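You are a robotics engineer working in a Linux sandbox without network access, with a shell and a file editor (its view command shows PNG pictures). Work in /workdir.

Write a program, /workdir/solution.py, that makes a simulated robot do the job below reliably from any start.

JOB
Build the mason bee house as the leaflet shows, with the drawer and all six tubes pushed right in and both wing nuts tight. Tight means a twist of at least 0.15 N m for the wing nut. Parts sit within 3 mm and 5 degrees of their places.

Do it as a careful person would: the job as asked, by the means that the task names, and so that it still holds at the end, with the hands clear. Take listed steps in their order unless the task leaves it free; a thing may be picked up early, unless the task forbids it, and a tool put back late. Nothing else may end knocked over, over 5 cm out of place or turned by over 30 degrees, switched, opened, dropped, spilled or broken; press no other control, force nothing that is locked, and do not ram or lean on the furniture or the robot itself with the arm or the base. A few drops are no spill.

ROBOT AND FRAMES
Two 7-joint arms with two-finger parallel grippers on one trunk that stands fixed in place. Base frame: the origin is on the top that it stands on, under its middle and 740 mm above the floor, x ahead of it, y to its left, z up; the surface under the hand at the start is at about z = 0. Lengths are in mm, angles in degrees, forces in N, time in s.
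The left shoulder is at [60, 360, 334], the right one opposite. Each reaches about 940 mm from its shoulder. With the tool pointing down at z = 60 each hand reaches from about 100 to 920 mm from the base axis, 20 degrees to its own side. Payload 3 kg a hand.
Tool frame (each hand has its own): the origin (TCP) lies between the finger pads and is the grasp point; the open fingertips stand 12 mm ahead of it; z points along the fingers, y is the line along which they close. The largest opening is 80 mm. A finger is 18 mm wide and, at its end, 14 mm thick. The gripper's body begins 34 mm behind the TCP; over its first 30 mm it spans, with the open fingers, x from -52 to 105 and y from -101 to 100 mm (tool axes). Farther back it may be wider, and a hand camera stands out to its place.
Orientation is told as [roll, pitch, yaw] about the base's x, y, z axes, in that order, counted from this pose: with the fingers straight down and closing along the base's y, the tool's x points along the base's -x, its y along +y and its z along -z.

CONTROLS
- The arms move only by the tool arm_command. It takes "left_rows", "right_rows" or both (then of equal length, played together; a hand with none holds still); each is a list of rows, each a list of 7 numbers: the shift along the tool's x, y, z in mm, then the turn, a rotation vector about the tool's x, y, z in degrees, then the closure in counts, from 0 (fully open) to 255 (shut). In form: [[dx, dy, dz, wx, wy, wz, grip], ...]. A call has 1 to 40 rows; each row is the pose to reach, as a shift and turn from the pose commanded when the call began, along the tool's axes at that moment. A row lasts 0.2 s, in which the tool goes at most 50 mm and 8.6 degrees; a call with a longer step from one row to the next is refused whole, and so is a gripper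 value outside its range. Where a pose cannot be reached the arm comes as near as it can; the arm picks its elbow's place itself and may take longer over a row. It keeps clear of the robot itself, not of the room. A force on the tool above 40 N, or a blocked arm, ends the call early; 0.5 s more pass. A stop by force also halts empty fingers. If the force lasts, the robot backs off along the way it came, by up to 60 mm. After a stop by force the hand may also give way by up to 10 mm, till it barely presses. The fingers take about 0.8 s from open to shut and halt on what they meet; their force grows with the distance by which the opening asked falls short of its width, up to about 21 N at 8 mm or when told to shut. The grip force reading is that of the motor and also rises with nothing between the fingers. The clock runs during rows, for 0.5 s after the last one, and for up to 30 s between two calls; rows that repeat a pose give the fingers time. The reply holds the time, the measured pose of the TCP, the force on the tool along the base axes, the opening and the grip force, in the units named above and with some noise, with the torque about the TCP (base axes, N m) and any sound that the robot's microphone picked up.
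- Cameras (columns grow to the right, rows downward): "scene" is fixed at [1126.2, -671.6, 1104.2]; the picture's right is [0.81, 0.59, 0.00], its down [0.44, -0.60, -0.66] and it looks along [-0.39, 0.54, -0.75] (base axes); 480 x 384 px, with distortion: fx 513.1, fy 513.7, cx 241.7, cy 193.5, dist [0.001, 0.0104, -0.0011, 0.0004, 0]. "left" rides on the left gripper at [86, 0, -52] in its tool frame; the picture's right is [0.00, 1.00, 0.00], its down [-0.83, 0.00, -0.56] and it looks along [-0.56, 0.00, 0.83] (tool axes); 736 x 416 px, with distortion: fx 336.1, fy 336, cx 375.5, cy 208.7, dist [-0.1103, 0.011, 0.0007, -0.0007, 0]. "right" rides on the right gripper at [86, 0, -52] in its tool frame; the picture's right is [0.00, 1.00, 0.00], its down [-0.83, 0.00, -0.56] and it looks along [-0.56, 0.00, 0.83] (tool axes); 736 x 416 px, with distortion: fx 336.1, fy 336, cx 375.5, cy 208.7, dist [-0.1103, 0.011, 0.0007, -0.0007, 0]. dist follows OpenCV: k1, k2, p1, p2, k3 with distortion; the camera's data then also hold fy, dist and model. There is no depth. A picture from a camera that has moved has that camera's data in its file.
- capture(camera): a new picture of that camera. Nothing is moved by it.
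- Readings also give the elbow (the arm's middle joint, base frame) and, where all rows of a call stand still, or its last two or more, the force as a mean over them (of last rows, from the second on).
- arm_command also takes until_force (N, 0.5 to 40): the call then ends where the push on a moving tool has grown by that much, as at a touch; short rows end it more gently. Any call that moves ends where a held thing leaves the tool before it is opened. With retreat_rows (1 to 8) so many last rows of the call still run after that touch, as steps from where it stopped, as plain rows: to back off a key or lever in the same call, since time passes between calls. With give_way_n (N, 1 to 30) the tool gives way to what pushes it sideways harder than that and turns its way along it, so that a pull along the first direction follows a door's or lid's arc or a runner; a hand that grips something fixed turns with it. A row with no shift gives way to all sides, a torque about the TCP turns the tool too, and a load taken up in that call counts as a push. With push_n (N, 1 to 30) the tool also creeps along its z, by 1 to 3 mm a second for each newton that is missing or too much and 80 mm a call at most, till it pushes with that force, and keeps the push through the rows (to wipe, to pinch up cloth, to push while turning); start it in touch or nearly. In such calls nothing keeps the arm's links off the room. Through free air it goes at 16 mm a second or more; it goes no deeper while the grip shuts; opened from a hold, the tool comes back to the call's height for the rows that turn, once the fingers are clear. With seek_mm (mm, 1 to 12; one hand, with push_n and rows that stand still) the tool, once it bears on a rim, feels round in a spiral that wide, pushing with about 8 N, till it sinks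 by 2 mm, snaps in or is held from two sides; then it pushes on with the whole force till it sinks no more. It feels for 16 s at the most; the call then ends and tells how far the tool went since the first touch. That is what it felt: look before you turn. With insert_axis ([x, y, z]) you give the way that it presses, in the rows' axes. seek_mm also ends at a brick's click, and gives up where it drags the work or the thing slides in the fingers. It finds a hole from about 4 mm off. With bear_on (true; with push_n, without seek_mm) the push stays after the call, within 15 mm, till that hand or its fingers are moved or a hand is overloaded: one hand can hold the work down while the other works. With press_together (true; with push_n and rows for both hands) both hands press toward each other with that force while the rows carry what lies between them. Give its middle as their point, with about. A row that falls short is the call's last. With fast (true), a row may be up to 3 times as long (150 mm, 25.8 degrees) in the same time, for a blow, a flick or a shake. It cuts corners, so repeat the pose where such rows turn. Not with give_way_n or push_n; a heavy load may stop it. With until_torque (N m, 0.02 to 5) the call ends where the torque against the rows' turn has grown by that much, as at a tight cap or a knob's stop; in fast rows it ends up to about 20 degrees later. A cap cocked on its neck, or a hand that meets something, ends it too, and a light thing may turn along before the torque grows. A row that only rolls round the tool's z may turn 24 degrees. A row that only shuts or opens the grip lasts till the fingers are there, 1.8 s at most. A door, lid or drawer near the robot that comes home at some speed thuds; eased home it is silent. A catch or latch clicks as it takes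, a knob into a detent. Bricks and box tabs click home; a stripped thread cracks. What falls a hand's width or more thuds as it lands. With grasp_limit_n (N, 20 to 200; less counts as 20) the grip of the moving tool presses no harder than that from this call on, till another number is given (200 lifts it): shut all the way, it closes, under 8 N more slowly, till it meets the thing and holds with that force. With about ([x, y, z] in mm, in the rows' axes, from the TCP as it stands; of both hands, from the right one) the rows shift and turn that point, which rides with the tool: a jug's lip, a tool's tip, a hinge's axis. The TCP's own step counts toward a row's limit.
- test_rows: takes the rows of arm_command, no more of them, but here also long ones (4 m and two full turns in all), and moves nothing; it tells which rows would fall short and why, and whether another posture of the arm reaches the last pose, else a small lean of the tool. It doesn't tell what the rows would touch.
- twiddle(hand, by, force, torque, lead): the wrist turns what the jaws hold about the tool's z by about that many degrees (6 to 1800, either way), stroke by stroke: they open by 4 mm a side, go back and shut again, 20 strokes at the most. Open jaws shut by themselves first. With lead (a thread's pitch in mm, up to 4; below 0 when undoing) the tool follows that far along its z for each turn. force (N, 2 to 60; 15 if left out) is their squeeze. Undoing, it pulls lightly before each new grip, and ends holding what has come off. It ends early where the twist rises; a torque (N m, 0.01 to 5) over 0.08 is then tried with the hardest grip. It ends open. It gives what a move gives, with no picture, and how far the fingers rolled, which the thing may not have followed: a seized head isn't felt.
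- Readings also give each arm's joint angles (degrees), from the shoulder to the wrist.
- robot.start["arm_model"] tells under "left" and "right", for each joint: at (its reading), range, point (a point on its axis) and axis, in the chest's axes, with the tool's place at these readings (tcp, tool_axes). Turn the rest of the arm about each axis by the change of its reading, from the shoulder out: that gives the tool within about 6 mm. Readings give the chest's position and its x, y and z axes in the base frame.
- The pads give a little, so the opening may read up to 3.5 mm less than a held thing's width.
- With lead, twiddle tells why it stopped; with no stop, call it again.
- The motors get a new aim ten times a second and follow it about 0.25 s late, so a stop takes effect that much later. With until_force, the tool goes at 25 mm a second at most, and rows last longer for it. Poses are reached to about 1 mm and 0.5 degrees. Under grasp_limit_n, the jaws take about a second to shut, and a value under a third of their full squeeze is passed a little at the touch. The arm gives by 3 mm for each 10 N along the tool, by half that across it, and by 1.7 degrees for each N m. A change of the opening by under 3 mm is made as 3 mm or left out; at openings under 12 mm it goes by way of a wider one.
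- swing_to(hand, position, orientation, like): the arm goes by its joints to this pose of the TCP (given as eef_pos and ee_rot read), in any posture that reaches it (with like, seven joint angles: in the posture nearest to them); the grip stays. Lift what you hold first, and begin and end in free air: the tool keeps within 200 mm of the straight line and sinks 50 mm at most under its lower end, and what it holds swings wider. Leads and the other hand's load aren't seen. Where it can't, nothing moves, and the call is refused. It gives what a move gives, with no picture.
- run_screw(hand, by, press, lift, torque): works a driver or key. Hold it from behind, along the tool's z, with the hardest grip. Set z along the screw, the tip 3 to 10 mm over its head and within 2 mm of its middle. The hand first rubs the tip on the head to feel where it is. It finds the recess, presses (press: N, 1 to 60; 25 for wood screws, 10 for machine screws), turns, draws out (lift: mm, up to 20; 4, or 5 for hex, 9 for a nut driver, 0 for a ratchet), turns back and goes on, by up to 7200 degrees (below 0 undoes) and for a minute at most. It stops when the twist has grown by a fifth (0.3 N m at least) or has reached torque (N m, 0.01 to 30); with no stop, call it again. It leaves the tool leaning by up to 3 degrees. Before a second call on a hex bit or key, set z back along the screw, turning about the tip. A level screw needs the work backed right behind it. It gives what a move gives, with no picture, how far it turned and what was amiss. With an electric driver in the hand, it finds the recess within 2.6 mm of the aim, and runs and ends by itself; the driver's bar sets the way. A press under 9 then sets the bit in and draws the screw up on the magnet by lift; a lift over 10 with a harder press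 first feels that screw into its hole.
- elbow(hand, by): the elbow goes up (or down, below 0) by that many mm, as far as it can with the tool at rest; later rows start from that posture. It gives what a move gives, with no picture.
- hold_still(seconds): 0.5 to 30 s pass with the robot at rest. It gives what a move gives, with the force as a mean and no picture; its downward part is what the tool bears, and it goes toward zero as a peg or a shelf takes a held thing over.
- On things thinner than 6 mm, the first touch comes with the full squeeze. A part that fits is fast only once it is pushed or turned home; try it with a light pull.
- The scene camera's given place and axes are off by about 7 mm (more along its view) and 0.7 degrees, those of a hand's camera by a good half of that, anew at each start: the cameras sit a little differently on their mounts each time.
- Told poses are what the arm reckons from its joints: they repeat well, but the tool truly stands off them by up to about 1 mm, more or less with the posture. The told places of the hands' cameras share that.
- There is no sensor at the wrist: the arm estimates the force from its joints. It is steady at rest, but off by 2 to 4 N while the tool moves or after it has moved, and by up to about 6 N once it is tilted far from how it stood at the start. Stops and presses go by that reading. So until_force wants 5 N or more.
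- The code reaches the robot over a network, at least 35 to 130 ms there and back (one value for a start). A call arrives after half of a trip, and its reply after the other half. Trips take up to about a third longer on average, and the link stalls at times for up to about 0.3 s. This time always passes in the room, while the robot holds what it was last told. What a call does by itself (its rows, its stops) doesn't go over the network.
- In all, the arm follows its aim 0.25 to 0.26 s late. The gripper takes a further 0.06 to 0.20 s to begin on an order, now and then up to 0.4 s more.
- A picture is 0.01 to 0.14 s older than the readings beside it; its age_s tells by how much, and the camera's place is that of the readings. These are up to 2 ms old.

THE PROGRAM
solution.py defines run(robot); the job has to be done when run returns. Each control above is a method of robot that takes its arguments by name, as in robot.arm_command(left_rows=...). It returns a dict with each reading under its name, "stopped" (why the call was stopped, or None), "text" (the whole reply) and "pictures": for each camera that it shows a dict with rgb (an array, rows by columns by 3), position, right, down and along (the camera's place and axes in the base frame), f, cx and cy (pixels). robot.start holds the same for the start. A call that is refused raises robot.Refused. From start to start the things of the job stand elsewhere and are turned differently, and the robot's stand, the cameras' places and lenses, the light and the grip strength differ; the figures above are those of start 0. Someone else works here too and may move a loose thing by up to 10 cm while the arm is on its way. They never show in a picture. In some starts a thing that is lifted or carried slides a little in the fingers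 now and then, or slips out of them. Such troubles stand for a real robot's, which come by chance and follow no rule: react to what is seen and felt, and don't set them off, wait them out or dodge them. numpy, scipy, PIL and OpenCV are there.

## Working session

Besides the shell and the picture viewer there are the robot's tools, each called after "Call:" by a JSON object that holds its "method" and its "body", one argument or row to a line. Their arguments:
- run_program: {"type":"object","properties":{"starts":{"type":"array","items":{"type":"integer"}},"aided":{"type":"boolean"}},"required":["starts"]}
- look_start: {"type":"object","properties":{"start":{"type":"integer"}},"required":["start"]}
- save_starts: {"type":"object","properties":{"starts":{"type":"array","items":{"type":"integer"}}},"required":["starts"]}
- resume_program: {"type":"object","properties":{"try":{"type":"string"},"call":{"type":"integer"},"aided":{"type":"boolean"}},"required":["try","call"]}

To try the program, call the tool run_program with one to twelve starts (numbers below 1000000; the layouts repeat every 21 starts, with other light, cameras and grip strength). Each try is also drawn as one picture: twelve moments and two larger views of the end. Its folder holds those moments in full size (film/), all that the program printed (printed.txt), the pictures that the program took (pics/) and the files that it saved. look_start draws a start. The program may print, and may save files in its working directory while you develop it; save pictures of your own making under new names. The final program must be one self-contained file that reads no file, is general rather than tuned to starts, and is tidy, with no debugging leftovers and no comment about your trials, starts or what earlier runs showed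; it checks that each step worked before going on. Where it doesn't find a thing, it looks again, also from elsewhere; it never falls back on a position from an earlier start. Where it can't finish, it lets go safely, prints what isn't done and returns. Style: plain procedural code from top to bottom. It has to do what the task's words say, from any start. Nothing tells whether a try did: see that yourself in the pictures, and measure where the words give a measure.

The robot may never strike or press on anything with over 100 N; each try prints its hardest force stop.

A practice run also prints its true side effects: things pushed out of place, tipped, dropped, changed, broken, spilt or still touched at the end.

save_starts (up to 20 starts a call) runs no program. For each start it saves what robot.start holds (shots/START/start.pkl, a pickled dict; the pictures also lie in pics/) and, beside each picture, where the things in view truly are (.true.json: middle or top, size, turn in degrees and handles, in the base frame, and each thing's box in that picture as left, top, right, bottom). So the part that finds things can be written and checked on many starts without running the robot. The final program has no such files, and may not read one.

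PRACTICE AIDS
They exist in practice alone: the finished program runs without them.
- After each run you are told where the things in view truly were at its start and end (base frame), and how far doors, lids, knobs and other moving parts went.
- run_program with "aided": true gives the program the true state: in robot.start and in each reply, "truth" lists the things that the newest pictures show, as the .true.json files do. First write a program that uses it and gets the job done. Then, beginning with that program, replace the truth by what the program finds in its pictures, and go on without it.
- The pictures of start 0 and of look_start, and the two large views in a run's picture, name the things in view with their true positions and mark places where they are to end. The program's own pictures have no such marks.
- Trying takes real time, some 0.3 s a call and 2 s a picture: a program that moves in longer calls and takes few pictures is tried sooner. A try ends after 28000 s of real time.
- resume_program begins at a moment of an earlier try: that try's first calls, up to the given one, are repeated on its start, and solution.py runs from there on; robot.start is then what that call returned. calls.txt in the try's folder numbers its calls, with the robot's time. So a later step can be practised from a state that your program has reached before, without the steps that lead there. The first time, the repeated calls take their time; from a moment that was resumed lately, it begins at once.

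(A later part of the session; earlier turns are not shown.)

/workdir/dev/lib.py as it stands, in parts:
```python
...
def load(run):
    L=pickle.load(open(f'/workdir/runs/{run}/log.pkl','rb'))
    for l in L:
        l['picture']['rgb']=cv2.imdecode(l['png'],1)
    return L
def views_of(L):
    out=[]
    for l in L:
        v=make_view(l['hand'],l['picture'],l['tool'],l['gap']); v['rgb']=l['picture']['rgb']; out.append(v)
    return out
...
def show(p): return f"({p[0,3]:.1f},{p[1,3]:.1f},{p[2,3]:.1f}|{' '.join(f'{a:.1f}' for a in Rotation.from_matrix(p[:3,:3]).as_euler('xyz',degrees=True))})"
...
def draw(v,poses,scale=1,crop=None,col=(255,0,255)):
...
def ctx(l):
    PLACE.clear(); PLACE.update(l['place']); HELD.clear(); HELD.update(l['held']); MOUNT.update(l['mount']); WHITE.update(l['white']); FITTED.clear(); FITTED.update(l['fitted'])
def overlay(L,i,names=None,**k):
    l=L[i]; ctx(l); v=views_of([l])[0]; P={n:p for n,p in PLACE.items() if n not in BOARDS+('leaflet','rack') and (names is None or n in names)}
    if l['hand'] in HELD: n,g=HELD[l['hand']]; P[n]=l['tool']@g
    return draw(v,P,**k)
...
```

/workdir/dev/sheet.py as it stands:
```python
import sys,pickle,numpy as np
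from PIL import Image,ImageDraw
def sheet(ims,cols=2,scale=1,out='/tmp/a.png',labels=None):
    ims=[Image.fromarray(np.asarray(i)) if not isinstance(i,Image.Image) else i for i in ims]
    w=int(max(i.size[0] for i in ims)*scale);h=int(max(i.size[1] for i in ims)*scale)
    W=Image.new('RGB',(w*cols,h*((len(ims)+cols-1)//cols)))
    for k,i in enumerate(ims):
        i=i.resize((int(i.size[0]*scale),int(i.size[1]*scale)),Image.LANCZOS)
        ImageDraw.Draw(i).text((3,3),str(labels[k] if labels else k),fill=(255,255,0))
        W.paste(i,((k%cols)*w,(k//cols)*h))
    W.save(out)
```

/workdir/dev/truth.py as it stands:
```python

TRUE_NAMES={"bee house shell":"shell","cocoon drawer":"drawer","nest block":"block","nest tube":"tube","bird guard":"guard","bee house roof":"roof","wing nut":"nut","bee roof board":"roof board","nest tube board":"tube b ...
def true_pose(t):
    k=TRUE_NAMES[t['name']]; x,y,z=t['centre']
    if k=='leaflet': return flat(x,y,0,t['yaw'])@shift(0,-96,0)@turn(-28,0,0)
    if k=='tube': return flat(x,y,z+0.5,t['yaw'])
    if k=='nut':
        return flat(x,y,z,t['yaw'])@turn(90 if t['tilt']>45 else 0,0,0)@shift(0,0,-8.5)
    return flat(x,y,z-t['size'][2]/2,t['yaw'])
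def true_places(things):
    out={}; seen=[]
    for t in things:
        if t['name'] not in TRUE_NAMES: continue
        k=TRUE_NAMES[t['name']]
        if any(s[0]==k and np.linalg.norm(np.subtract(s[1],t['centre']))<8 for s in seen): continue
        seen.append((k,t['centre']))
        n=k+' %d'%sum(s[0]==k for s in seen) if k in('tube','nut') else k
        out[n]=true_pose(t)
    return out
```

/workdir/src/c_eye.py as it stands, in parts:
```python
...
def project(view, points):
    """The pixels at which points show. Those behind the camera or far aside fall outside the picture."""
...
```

```bash
cd /workdir && sed -n 228,300p runs/044_start148/full.txt | cut -c1-150; echo ======; sed -n 236,310p runs/044_start152/full.txt | cut -c1-150
```

```text
  v103-104 nut 2 r25 (408.8,-124.1,14.9|90.0 0.0 112.2) 0.35 0.47
find_again(nut 2) -> True c845
  v105-105 nut 2 r7 (408.4,-124.0,14.9|90.0 0.0 112.7) 0.42 0.58
  v105 nut 2 (0.2,0.0,-0.3|0.0 0.5 0.0) 0.58
  STOP c859 right [420.5, -119.5, 20.6] F[1.2, -1.3, 2.0]  the force on the tool changed by 
  STOP c863 right [420.4, -119.2, 230.1] F[3.0, -1.0, 0.9]  the held thing left the tool; the
travel(right) -> False c863
put_back right nut 2 c863
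DROPPED nut 2 (408.2,-123.6,8.0|0.0 0.0 112.7) 865
stand_up(nut 2) -> False c865
  v106-107 nut 2 r25 NONE [ 408. -124.    8.]
  v111-112 nut 2 r14 (326.4,-192.4,6.9|90.0 0.0 -37.3) 0.21 0.50
find_again(nut 2) -> True c892
plan_place nut 2 (326.4,-192.4,6.9|90.0 0.0 -37.3) -> (426.9,-192.1,14.9|90.0 0.0 -37.6) right lift 19 2s
  v113-113 nut 2 r7 NONE [ 321. -199.    0.]
  v113 nut 2 LOST(0.0,0.0,0.0|0.0 0.0 0.0) 0.46
take(right,nut 2) -> False c898
move(nut 2,right) -> False c898
  v114-115 nut 2 r25 (326.0,-192.2,6.9|90.0 0.0 -35.8) 0.30 0.54
find_again(nut 2) -> True c905
plan_place nut 2 (326.0,-192.2,6.9|90.0 0.0 -35.8) -> (426.9,-192.1,14.9|90.0 0.0 -36.0) right lift 19 2s
  v116-116 nut 2 r7 (327.0,-192.8,6.9|90.0 0.0 -35.9) 0.31 0.59
  v116 nut 2 (1.1,0.0,-0.1|0.0 -0.0 -0.0) 0.59
  STOP c917 right [324.0, -199.4, 14.6] F[1.2, -1.0, 0.4]  the force on the tool changed by 
  v117-117 nut 2 r7 (426.9,-192.1,14.9|90.0 0.0 -40.9) 0.34 0.55
  v117 nut 2 (0.1,0.0,0.0|0.0 -4.9 -0.0) 0.55
move(nut 2,right) -> True c926
  v118-118 nut 2 r7 (426.0,-192.5,14.9|90.0 0.0 -41.4) 0.39 0.48
  v118 nut 2 (-0.5,0.0,0.9|0.0 -0.4 -0.0) 0.48
  STOP c938 right [417.6, -201.6, 20.6] F[2.0, -0.5, 0.1]  the force on the tool changed by 
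  STOP c942 right [418.1, -202.4, 229.7] F[2.1, -1.2, -0.7]  the held thing left the tool; the
travel(right) -> False c942
put_back right nut 2 c942
DROPPED nut 2 (426.0,-192.7,8.0|0.0 0.0 -41.4) 943
stand_up(nut 2) -> False c943
  v119-120 nut 2 r25 NONE [ 426. -193.    8.]
  v124-125 nut 2 r14 (472.7,-151.2,14.9|90.0 0.0 116.3) 0.37 0.57
find_again(nut 2) -> True c967
  v126-126 nut 2 r7 (472.5,-150.8,14.9|90.0 0.0 116.2) 0.39 0.51
  v126 nut 2 (0.5,0.0,0.0|0.0 -0.1 -0.0) 0.51
  STOP c981 right [484.2, -144.7, 20.2] F[2.1, -1.8, 1.2]  the force on the tool changed by 
  v127 roof (-0.6,-0.3,0.0|0.0 -0.4 0.0) 0.79
  STOP c996 right [483.5, -20.2, 161.2] F[5.3, 1.3, 6.5]  the force on the tool changed by 
stand_up(nut 2) -> False c998
  v128-129 nut 2 r25 (485.2,-15.4,146.7|0.0 0.0 146.2) 0.65 0.81
find_again(nut 2) -> True c1005
  v130-130 nut 2 r7 (485.3,-15.3,146.7|0.0 0.0 146.1) 0.57 0.93
  v130 nut 2 (0.0,-0.2,-0.0|0.0 0.0 -0.1) 0.93
  v131 held nut 2 (-0.1,0.1,0.3|-0.0 0.0 -0.0) 0.66
  v131 roof (-0.2,0.2,-0.0|0.0 -0.2 -0.1) 0.66
  STOP c1025 left [511.8, 127.7, 160.0] F[3.3, 2.1, 4.8]  the force on the tool changed by 
steady left True c1026
  v132 held nut 2 (-0.1,-0.1,-0.0|-0.0 0.0 0.1) 0.76
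  v132 roof (0.1,0.0,-0.2|0.0 -0.3 0.0) 0.68
  STOP c1041 right [628.9, 16.4, 170.1] F[0.9, -1.0, 2.5]  the force on the tool changed by 
   roll 180  z166.6 T-0.01 gap 12.7 
set_on(right) -> True c1044
  v133-134 nut 2 r3 NONE [628.  16. 147.]
seen_on(right,nut 2) -> False c1050
turn_down(right,nut 2) -> False c1050
  v135-136 nut 2 r25 (626.1,9.1,152.7|0.0 0.0 162.8) 0.62 0.84
find_again(nut 2) -> True c1061
  v137-137 nut 2 r7 (630.9,7.4,146.9|0.0 0.0 161.8) 0.46 0.79
  v137 nut 2 (-5.0,0.2,-5.8|0.0 0.0 -1.0) 0.79
take(left,nut 2) -> False c1065
  v138-139 nut 2 r25 (626.2,8.8,152.5|0.0 0.0 162.2) 0.60 0.84
find_again(nut 2) -> True c1072
  v140-140 nut 2 r7 (630.9,7.2,147.0|0.0 0.0 161.6) 0.43 0.82
  v140 nut 2 (-5.0,0.1,-5.4|0.0 0.0 -0.6) 0.82
take(left,nut 2) -> False c1076
  v141-142 nut 2 r25 (626.2,8.8,152.3|0.0 0.0 162.2) 0.60 0.81
find_again(nut 2) -> True c1083
  v143-143 nut 2 r7 (631.2,7.2,146.9|0.0 0.0 161.5) 0.45 0.80
======
MARK nut 1 call=876 t=1271.2
  v113-114 nut 2 r25 (426.1,-108.6,14.9|90.0 0.0 -66.8) 0.46 0.55
find_again(nut 2) -> True c887
  v115-115 nut 2 r7 (426.4,-108.5,14.9|90.0 0.0 -66.7) 0.43 0.54
  v115 nut 2 (0.1,0.0,-0.3|0.0 0.1 0.0) 0.54
  STOP c901 right [414.8, -113.3, 20.3] F[0.2, 0.8, 0.0]  the force on the tool changed by 
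  STOP c904 right [414.7, -113.2, 65.3] F[-0.4, 2.8, 0.4]  the held thing left the tool; the
DROPPED nut 2 (426.4,-108.3,8.0|0.0 0.0 -66.7) 905
stand_up(nut 2) -> False c905
  v116-117 nut 2 r25 (442.8,-112.5,14.9|90.0 0.0 101.1) 0.16 0.40
find_again(nut 2) -> True c912
plan_place nut 2 (442.8,-112.5,14.9|90.0 0.0 101.1) -> (444.5,-127.6,14.9|90.0 0.0 41.3) right lift 10 4s
  v118-118 nut 2 r7 (442.6,-111.7,14.9|90.0 0.0 100.7) -0.14 0.22
  v118 nut 2 (0.8,0.0,-0.1|0.0 -0.4 -0.0) 0.22
  STOP c925 right [450.4, -111.7, 22.8] F[-0.6, 0.2, 1.6]  the force on the tool changed by 
  STOP c930 right [448.5, -134.0, 27.3] F[0.3, 1.5, 1.7]  the force on the tool changed by 
  v119-119 nut 2 r7 (445.0,-130.8,14.9|90.0 0.0 40.0) 0.11 0.52
  v119 nut 2 (-1.7,0.0,2.7|0.0 -1.3 -0.0) 0.52
move(nut 2,right) -> True c934
  v120-120 nut 2 r7 (444.9,-130.3,14.9|90.0 0.0 40.3) 0.36 0.41
  v120 nut 2 (0.2,0.0,-0.4|0.0 0.3 0.0) 0.41
  STOP c946 right [454.4, -141.4, 21.5] F[-0.1, 2.1, 0.5]  the force on the tool changed by 
  v121 roof (0.0,0.2,0.4|0.2 -0.4 -0.3) 0.72
stand_up(nut 2) -> False c964
  v122-123 nut 2 r25 (469.6,-30.5,147.3|0.0 0.0 147.1) 0.65 0.85
find_again(nut 2) -> True c971
  v124-124 nut 2 r7 (470.0,-30.7,146.2|0.0 0.0 146.4) 0.60 0.90
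  v124 nut 2 (-0.5,-0.0,-1.1|0.0 0.0 -0.7) 0.90
  v125 held nut 2 (-0.0,-0.5,0.2|-0.0 0.0 0.3) 0.66
  v125 roof (-0.5,-0.4,-0.1|0.2 -0.2 -0.1) 0.76
  STOP c995 left [458.3, 106.2, 159.8] F[0.6, -3.3, -1.1]  the force on the tool changed by 
steady left True c996
  v126 held nut 2 (-0.1,-0.1,-0.1|-0.0 0.0 -0.3) 0.70
  v126 roof (0.2,-0.1,0.1|-0.0 -0.1 0.0) 0.67
  STOP c1011 right [601.4, 34.6, 168.8] F[0.0, 2.0, -0.3]  the force on the tool changed by 
  STOP c1012 right [599.6, 38.1, 165.7] F[0.4, 2.2, 1.2]  it sank and bears again, or is he
   roll 180  z165.1 T0.16 gap 12.5 
set_on(right) -> True c1014
  v127-128 nut 2 r3 NONE [600.  34. 147.]
seen_on(right,nut 2) -> False c1020
turn_down(right,nut 2) -> False c1020
  v129-130 nut 2 r25 (600.5,39.1,153.2|0.0 0.0 -3.0) 0.58 0.82
find_again(nut 2) -> True c1032
  v131-131 nut 2 r7 (596.1,39.3,147.2|0.0 0.0 -2.9) 0.58 0.86
  v131 nut 2 (-4.5,-0.1,-6.0|0.0 0.0 0.1) 0.86
take(left,nut 2) -> False c1036
  v132-133 nut 2 r25 (600.6,39.2,153.0|0.0 0.0 -3.3) 0.57 0.80
find_again(nut 2) -> True c1043
  v134-134 nut 2 r7 (596.2,39.3,147.4|0.0 0.0 -3.2) 0.53 0.87
  v134 nut 2 (-4.4,-0.2,-5.6|0.0 0.0 0.1) 0.87
take(left,nut 2) -> False c1047
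  v135-136 nut 2 r25 (600.8,39.0,152.2|0.0 0.0 -3.1) 0.59 0.84
find_again(nut 2) -> True c1054
  v137-137 nut 2 r7 NONE [601.  39. 147.]
  v137 nut 2 LOST(0.0,0.0,0.0|0.0 0.0 0.0) 0.68
take(left,nut 2) -> False c1058
  v138-139 nut 2 r25 (600.5,39.1,153.0|0.0 0.0 -3.0) 0.56 0.80
find_again(nut 2) -> True c1065
  v140-140 nut 2 r7 (596.0,39.1,147.1|0.0 0.0 -2.9) 0.60 0.84
  v140 nut 2 (-4.5,-0.2,-5.9|0.0 0.0 0.1) 0.84
take(left,nut 2) -> False c1069
  v141-142 nut 2 r25 (600.4,39.2,153.2|0.0 0.0 -2.9) 0.57 0.81
find_again(nut 2) -> True c1076
  v143-143 nut 2 r7 (596.5,39.1,147.3|0.0 0.0 -3.4) 0.58 0.90
  v143 nut 2 (-3.9,-0.3,-5.9|0.0 0.0 -0.5) 0.90
take(left,nut 2) -> False c1080
  v144-145 nut 2 r25 (600.4,39.1,153.2|0.0 0.0 -3.0) 0.56 0.80
find_again(nut 2) -> True c1087
  v146-146 nut 2 r7 (596.3,39.0,147.2|0.0 0.0 -2.8) 0.63 0.87
  v146 nut 2 (-4.2,-0.3,-6.1|0.0 0.0 0.2) 0.87
take(left,nut 2) -> False c1091
```

```bash
cd /workdir && cat dev/lib.py; grep -n "STOP\|False" runs/044_start146/full.txt | cut -c1-140 | sed -n 14,50p; grep -n "^c126[0-9] \|^c127[0-2] " runs/044_start146/moves.txt | cut -c1-360
```

```text
import sys,pickle,glob,json,time
sys.path.insert(0,'/workdir/dev')
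from sheet import sheet
for f in sorted(glob.glob('/workdir/src/[a-z]_*.py')): exec(compile(open(f).read(),f,'exec'))
def load(run):
    L=pickle.load(open(f'/workdir/runs/{run}/log.pkl','rb'))
    for l in L:
        l['picture']['rgb']=cv2.imdecode(l['png'],1)
    return L
def views_of(L):
    out=[]
    for l in L:
        v=make_view(l['hand'],l['picture'],l['tool'],l['gap']); v['rgb']=l['picture']['rgb']; out.append(v)
    return out
for h in HANDS: MOUNT[h]=np.eye(4)
def show(p): return f"({p[0,3]:.1f},{p[1,3]:.1f},{p[2,3]:.1f}|{' '.join(f'{a:.1f}' for a in Rotation.from_matrix(p[:3,:3]).as_euler('xyz',degrees=True))})"
exec(open('/workdir/dev/truth.py').read())
def truth(start):
    th=[]
    for f in glob.glob(f'/workdir/shots/{start%21}/pics/*.true.json'): th+=json.load(open(f))['things']
    return true_places(th)
def draw(v,poses,scale=1,crop=None,col=(255,0,255)):
    im=cv2.resize(v['rgb'],None,fx=scale,fy=scale,interpolation=cv2.INTER_CUBIC) if scale!=1 else v['rgb'].copy()
    for n,p in poses.items():
        pts,_=shown_edges(v,n,p)
        for x,y in (project(v,pts)+0.5)*scale-0.5:
            cv2.circle(im,(int(round(x)),int(round(y))),0 if scale<2 else 1,col,-1)
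    if crop is not None:
        x,y,w,h=[int(c*scale) for c in crop]; x=max(0,min(x,im.shape[1]-w)); y=max(0,min(y,im.shape[0]-h)); im=im[y:y+h,x:x+w]
    return im
def setup(start):
    st=pickle.load(open(f'/workdir/shots/{start}/start.pkl','rb'))
    ROBOT['now']=dict(st); PLACE.clear(); FITTED.clear(); HELD.clear()
    for h,s in zip(HANDS,(1,-1)):
        ROBOT[h]=read_arm(st,h); ROBOT[h]['parked']=ROBOT['now'][h+'_joint angles']=solve(h,PARKED[h])
    PLACE.update(truth(start))
    PLACE.setdefault('leaflet',flat(280,0,0,90)@RECLINED)
    if 'tube board' not in PLACE:
        c=np.mean([middle_of(n) for n in TUBES],0); PLACE['tube board']=flat(*c[:2],0,yaw_of(PLACE['tube 1']))@shift(0,88,0)
    PLACE['rack']=PLACE['tube board']
def ctx(l):
    PLACE.clear(); PLACE.update(l['place']); HELD.clear(); HELD.update(l['held']); MOUNT.update(l['mount']); WHITE.update(l['white']); FITTED.clear(); FITTED.update(l['fitted'])
def overlay(L,i,names=None,**k):
    l=L[i]; ctx(l); v=views_of([l])[0]; P={n:p for n,p in PLACE.items() if n not in BOARDS+('leaflet','rack') and (names is None or n in names)}
    if l['hand'] in HELD: n,g=HELD[l['hand']]; P[n]=l['tool']@g
    return draw(v,P,**k)
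def state(run,i):
    """log + arms of a run, with the state at view i"""
    L=load(run); st=pickle.loads(list(pickle.load(open(f'/workdir/runs/{run}/states.pkl','rb')).values())[0])
    setup(0); ROBOT.update(st[-2]); ctx(L[i]); h=L[i]['hand']
    for k in HANDS: ROBOT['now'][k+'_joint angles']=ROBOT[k]['parked']
    ROBOT['now'][h+'_joint angles']=solve(h,L[i]['tool'],spare=0); ROBOT['now'][h+'_finger_gap']=L[i]['gap']
    return L
194:  STOP c907 left [447.4, 508.3, 259.8] F[-0.3, 2.3, 0.6]  the force on the tool passed its 
195:travel(left) -> False c907
196:  STOP c908 left [447.8, 507.4, 258.6] F[-2.8, -1.8, 1.7]  the force on the tool passed its 
197:travel(left) -> False c908
198:  STOP c909 left [448.3, 507.2, 258.2] F[-2.6, 0.1, 0.6]  the force on the tool passed its 
199:travel(left) -> False c909
200:  STOP c910 left [450.1, 506.9, 258.4] F[-0.3, 1.4, 0.5]  the force on the tool passed its 
201:travel(left) -> False c910
202:  STOP c911 left [450.7, 507.6, 258.7] F[-0.9, -0.3, -0.1]  the force on the tool passed its 
203:travel(left) -> False c911
204:  STOP c912 left [450.2, 507.8, 259.2] F[-1.8, -1.8, 1.7]  the force on the tool passed its 
205:travel(left) -> False c912
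206:  STOP c913 left [458.6, 514.1, 249.3] F[10.5, -9.8, 14.9]  the force on the tool passed its 
207:travel(left) -> False c913
208:  STOP c914 left [462.9, 513.3, 252.4] F[-1.9, -0.9, 1.1]  the force on the tool passed its 
209:travel(left) -> False c914
210:  STOP c915 left [463.5, 514.3, 251.8] F[-1.4, 1.5, -0.6]  the force on the tool passed its 
211:travel(left) -> False c915
212:  STOP c916 left [460.0, 515.2, 252.7] F[-2.6, -4.7, 3.7]  the force on the tool passed its 
213:travel(left) -> False c916
214:  STOP c920 left [468.0, 495.5, 202.7] F[-1.0, -1.0, -0.3]  the force on the tool passed its 
215:travel(left) -> False c920
216:  STOP c923 left [469.0, 494.7, 199.6] F[-0.2, 1.0, -0.1]  the force on the tool passed its 
217:travel(left) -> False c923
218:  STOP c924 left [468.6, 494.5, 199.2] F[-0.8, 0.0, -0.6]  the force on the tool passed its 
219:travel(left) -> False c924
220:  STOP c925 left [474.4, 497.1, 191.7] F[-0.6, 0.1, -0.7]  the force on the tool passed its 
221:travel(left) -> False c925
222:  STOP c926 left [473.7, 496.9, 189.9] F[-2.2, 1.7, 0.9]  the force on the tool passed its 
223:travel(left) -> False c926
224:  STOP c927 left [467.6, 490.0, 184.4] F[-1.0, 0.9, 0.6]  the force on the tool passed its 
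225:travel(left) -> False c927
226:  STOP c928 left [466.6, 491.8, 183.8] F[0.1, 2.3, -0.4]  the force on the tool passed its 
227:travel(left) -> False c928
228:  STOP c929 left [461.8, 492.7, 183.7] F[-0.7, 1.2, 0.6]  the force on the tool passed its 
229:travel(left) -> False c929
230:  STOP c930 left [463.9, 492.7, 182.9] F[-0.8, 1.6, -1.5]  the force on the tool passed its 
694:c1260 arm_c r True [399.7, -450.1, 420.8] [0.0, -0.4, -0.1] q[-12, -38, -2, 141, -1, 77, -14] F[2.8, -0.6, 0.8] g80.0  []
695:c1261 arm_c l True [742.9, 560.4, 126.3] [0.0, 0.0, 0.1] q[-16, 42, 0, 87, 0, 51, -16] F[-0.7, 0.1, -1.1] g80.0  []
696:c1264 swing l True [746.2, 561.2, 125.5] [-0.1, 0.1, -119.9] q[-18, 43, 2, 86, -2, 51, -135] F[-1.4, 1.6, -0.2] g80.0 [-17, 43, 1, 86, -1, 51, -136] []
697:c1267 arm_c l True [746.2, 561.2, 125.5] [-0.1, 0.1, -119.8] q[-18, 43, 2, 86, -2, 51, -135] F[-1.4, 1.7, -0.2] g80.0  []
698:c1268 swing l False [579.0, 573.6, 136.5] [0.6, -0.2, -42.6] q[-23, 19, 0, 126, 0, 35, -65] F[-2.4, 1.5, -0.1] g80.0 [-27, 6, 0, 147, 0, 27, -26] ['the left wrist leant on something, up to 64 N', 'stopped (left hand): the arm was blocked; the commanded pose is now the measured one']
699:c1269 arm_c l False [575.3, 572.7, 137.4] [0.7, -0.2, -46.3] q[-23, 18, 1, 126, -1, 35, -68] F[-2.6, 0.4, -1.5] g80.0  ['the left wrist leant on something, up to 21 N', 'stopped in row 3 (left hand): the arm was blocked (hand on something outside); the commanded pose is now the measured one']
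700:c1270 swing l False [572.9, 572.8, 137.9] [1.0, -0.2, -39.5] q[-22, 18, 0, 127, 0, 34, -62] F[0.7, 1.7, -0.6] g80.0 [-26, 6, 0, 147, 0, 27, 94] ['the left wrist leant on something, up to 15 N', 'stopped (left hand): the arm was blocked (hand on something outside); the commanded pose is now the measured one']
701:c1271 arm_c l False [564.7, 564.4, 137.0] [0.2, 0.5, -45.8] q[-23, 17, 1, 128, -1, 35, -67] F[0.2, 0.5, -1.0] g80.0  ['stopped in row 3 (left hand): the force on the tool passed its limit at 49 N (the readings are from after the stop); the commanded pose is now the measured one']
702:c1272 swing l False [567.0, 565.5, 137.4] [-1.3, 0.3, -43.2] q[-23, 17, 1, 127, 0, 37, -65] F[-1.4, 0.0, 0.3] g80.0 [-27, 6, 0, 147, 0, 27, 34] ['stopped (left hand): the force on the tool passed its limit at 53 N (the readings are from after the stop); the commanded pose is now the measured one']
```

```bash
cd /workdir && sed -n 160,194p runs/044_start146/full.txt | cut -c1-150; python - <<'E'
exec(open('dev/lib.py').read())
L=load('044_start145'); 
for k,p in L[29]['place'].items(): print(k,show(p))
ims=[overlay(L,i) for i in (0,1,2)]
L=load('044_start144'); ims.append(overlay(L,21))
im=np.vstack([np.hstack(ims[:2]),np.hstack(ims[2:])]); cv2.imwrite('pics/a.png',im[...,::-1])
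E
```

```text
  v88 nut 1 (0.5,0.0,0.5|0.0 -2.3 -0.0) 0.43
  STOP c608 right [452.4, -206.7, 20.1] F[1.3, -1.0, 2.2]  the force on the tool changed by 
  v89-89 nut 1 r7 (442.1,-206.6,14.9|90.0 0.0 26.8) 0.14 0.32
  v89 nut 1 (-0.8,0.0,0.9|0.0 0.8 0.0) 0.32
move(nut 1,right) -> True c617
plan_place nut 2 (506.2,-182.8,14.9|90.0 0.0 134.7) -> (510.2,-256.8,14.9|90.0 0.0 134.4) right lift 10 3s
  v90-90 nut 2 r7 (509.4,-185.3,14.9|90.0 0.0 134.6) 0.21 0.30
  v90 nut 2 (-4.0,0.0,0.5|0.0 -0.1 -0.0) 0.30
  STOP c629 right [514.5, -180.7, 22.8] F[0.7, -1.8, 3.4]  the force on the tool changed by 
  v91-91 nut 2 r7 NONE [ 516. -251.    8.]
  v91 nut 2 LOST(0.0,0.0,0.0|0.0 0.0 0.0) 0.06
move(nut 2,right) -> False c638
  v92-93 nut 2 r25 NONE [ 516. -251.    8.]
  v97-98 nut 2 r14 NONE [ 531. -228.    8.]
  v99-100 nut 2 r14 NONE [ 516. -248.    8.]
  v101-102 nut 2 r14 NONE [ 541. -251.    8.]
  v115-116 nut 2 r14 NONE [ 530. -230.    8.]
  v117-118 nut 2 r14 NONE [ 520. -252.    8.]
  v119-120 nut 2 r14 NONE [ 750. -450.    0.]
  v121-122 nut 2 r14 NONE [ 755. -498.    0.]
  v126-127 nut 2 r14 NONE [ 516. -235.    8.]
  v128-129 nut 2 r14 NONE [751. 132.   0.]
  v133-134 nut 2 r14 NONE [751. 120.   0.]
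  v135-136 nut 2 r14 NONE [ 523. -258.    8.]
  v140-141 nut 2 r14 NONE [ 536. -238.    8.]
  v142-143 nut 2 r14 NONE [ 526. -215.    8.]
  v147-148 nut 2 r14 NONE [ 528. -230.    8.]
  v149-150 nut 2 r14 NONE [ 748. -160.    0.]
  v163-164 nut 2 r14 NONE [745. 560.   0.]
  v165-166 nut 2 r14 NONE [ 530. -230.    8.]
  STOP c905 left [434.2, 506.9, 264.6] F[-1.4, -0.4, 2.6]  the force on the tool passed its 
travel(left) -> False c905
  STOP c906 left [435.4, 507.9, 263.5] F[-1.6, -2.6, 0.9]  the force on the tool passed its 
travel(left) -> False c906
  STOP c907 left [447.4, 508.3, 259.8] F[-0.3, 2.3, 0.6]  the force on the tool passed its 
roof (483.3,184.9,9.5|0.0 0.1 90.0)
leaflet (278.9,7.7,-2.6|-24.8 1.1 88.5)
guard (594.3,309.9,8.6|0.1 0.0 0.4)
tube 1 (569.1,550.2,22.4|-0.0 0.0 90.0)
tube 2 (632.5,-322.7,22.2|0.0 -0.0 90.0)
tube 3 (632.1,-290.8,22.2|0.0 -0.0 90.1)
tube 4 (632.6,-258.8,22.2|0.0 0.0 90.0)
tube 5 (632.4,-226.8,22.1|0.0 -0.0 90.0)
tube 6 (632.4,-194.8,22.4|0.0 -0.0 90.1)
tube board (544.9,-274.8,-0.4|0.1 -0.1 90.0)
roof board (545.0,210.4,-0.3|-0.0 0.1 90.3)
rack (544.9,-274.8,-0.4|0.1 -0.1 90.0)
stand (594.3,309.9,8.6|0.1 0.0 0.4)
nut 1 (455.3,-214.1,14.9|90.0 0.0 86.6)
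nut 2 (500.0,-205.0,8.0|0.0 0.0 90.7)
drawer (489.6,-106.9,11.8|-0.0 0.0 -15.5)
shell (503.7,-56.3,0.1|-0.0 0.0 -15.5)
block (508.7,-38.4,47.8|-0.1 0.1 -15.5)
```

View /workdir/pics/a.png

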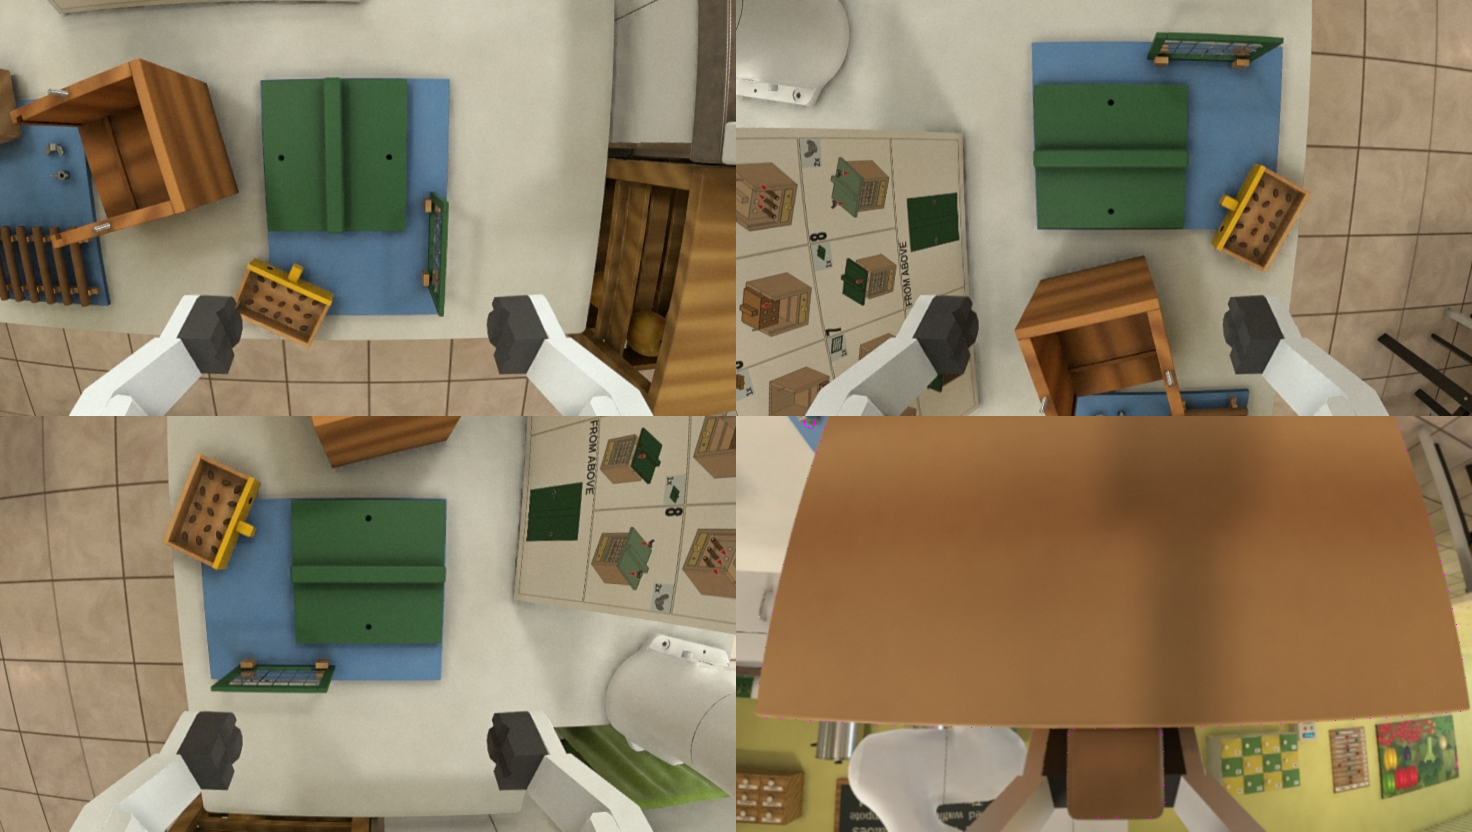

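View /workdir/runs/044_start146/film.png

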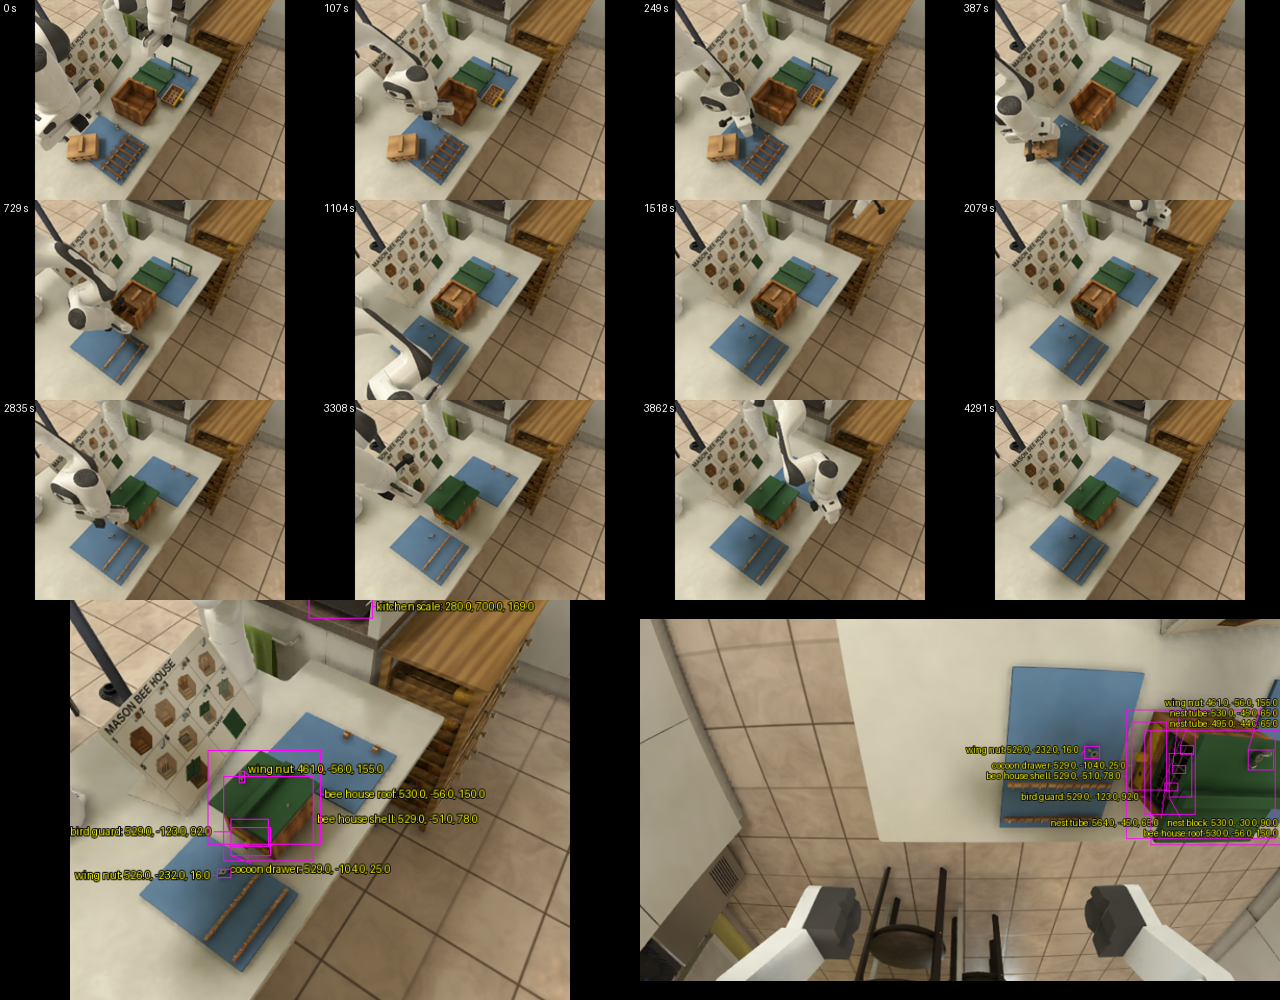

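```bash
cd /workdir && python - <<'E'
exec(open('dev/lib.py').read())
L=load('044_start146'); ims=[]
for i in (90,91,97,98,115,116,126,127):
    ctx(L[i]); v=views_of([L[i]])[0]; c=project(v,np.array([526.,-232,16]))
    ims.append(draw(v,{},3,(c[0]-60,c[1]-50,120,100)))
im=np.vstack([np.hstack(ims[:4]),np.hstack(ims[4:])]); cv2.imwrite('pics/a.png',im[...,::-1])
ims=[]
for run,idx in (('044_start148',(127,132)),('044_start152',(121,126))):
    L=load(run)
    for i in idx: ims.append(overlay(L,i,names=('roof',)))
    for i,l in enumerate(L):
        if 'roof' in l['fitted'] and (i==0 or not np.allclose(l['place']['roof'],L[i-1]['place']['roof'])): print(run,i,l['hand'],show(l['place']['roof']))
im=np.vstack([np.hstack(ims[:2]),np.hstack(ims[2:])]); cv2.imwrite('pics/b.png',im[...,::-1])
E
grep -n "^c30[0-9] \|^c31[0-3] " runs/044_start145/moves.txt | cut -c1-260
```

```text
044_start148 89 right (564.3,35.8,136.2|0.0 -0.0 -15.0)
044_start148 93 right (564.2,36.1,136.5|0.0 0.2 -14.8)
044_start148 97 right (564.4,35.9,136.2|0.0 0.3 -15.1)
044_start148 98 right (564.4,36.0,136.3|-0.1 0.3 -15.1)
044_start148 103 right (563.1,33.5,136.6|-0.1 0.6 -14.9)
044_start148 128 right (562.5,33.4,136.6|-0.0 0.2 -14.9)
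044_start148 132 right (562.3,33.6,136.6|0.0 -0.0 -15.0)
044_start148 133 right (562.4,33.6,136.4|0.0 -0.3 -15.0)
044_start152 103 right (533.2,35.3,135.9|-0.0 -0.0 -0.1)
044_start152 107 right (534.3,34.4,135.8|-0.1 0.9 -0.3)
044_start152 108 right (534.3,34.4,135.7|-0.1 0.9 -0.3)
044_start152 113 right (532.7,35.2,136.1|-0.2 0.6 -0.7)
044_start152 122 right (532.8,35.4,136.5|-0.0 0.2 -1.0)
044_start152 126 right (532.3,35.0,136.4|0.2 0.0 -1.1)
044_start152 127 right (532.5,34.9,136.6|0.2 -0.0 -1.1)
160:c300 arm_c r True [692.4, -323.3, 53.3] [-0.2, 32.6, -0.3] q[3, 58, -1, 68, 2, 87, 2] F[2.9, 2.1, 3.8] g19.1  []
161:c302 arm_c r True [693.8, -322.7, 53.2] [0.0, 33.3, -0.2] q[3, 59, -1, 66, 2, 88, 2] F[2.2, 2.3, 3.8] g19.1  []
162:c304 arm_c r True [693.4, -322.7, 25.2] [0.3, 32.9, 0.5] q[3, 61, -1, 66, 2, 86, 2] F[3.1, 2.5, 4.0] g19.1  []
163:c305 arm_c r True [693.4, -322.7, 25.1] [0.3, 32.9, 0.5] q[3, 61, -1, 66, 2, 86, 2] F[3.1, 2.6, 4.0] g11.6  []
164:c306 arm_c r True [693.8, -322.8, 55.1] [0.3, 32.9, 0.5] q[3, 58, -1, 67, 2, 88, 2] F[2.0, 0.3, 4.1] g11.6  []
165:c309 arm_c r True [692.9, -322.4, 180.4] [0.3, 32.9, 0.5] q[3, 48, -1, 67, 2, 98, 2] F[3.3, -0.3, 3.0] g11.2  []
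166:c310 swing r True [452.3, -240.5, 179.8] [0.3, 32.8, -105.4] q[13, -9, -1, 157, 65, 32, 62] F[-0.9, -0.6, 2.8] g11.6 [17, -9, -5, 157, 64, 31, 62] []
167:c311 arm_c r True [452.0, -241.3, 91.2] [0.3, 32.8, -105.3] q[14, 8, 0, 152, 86, 28, 38] F[0.2, -2.6, 2.9] g11.6  []
```

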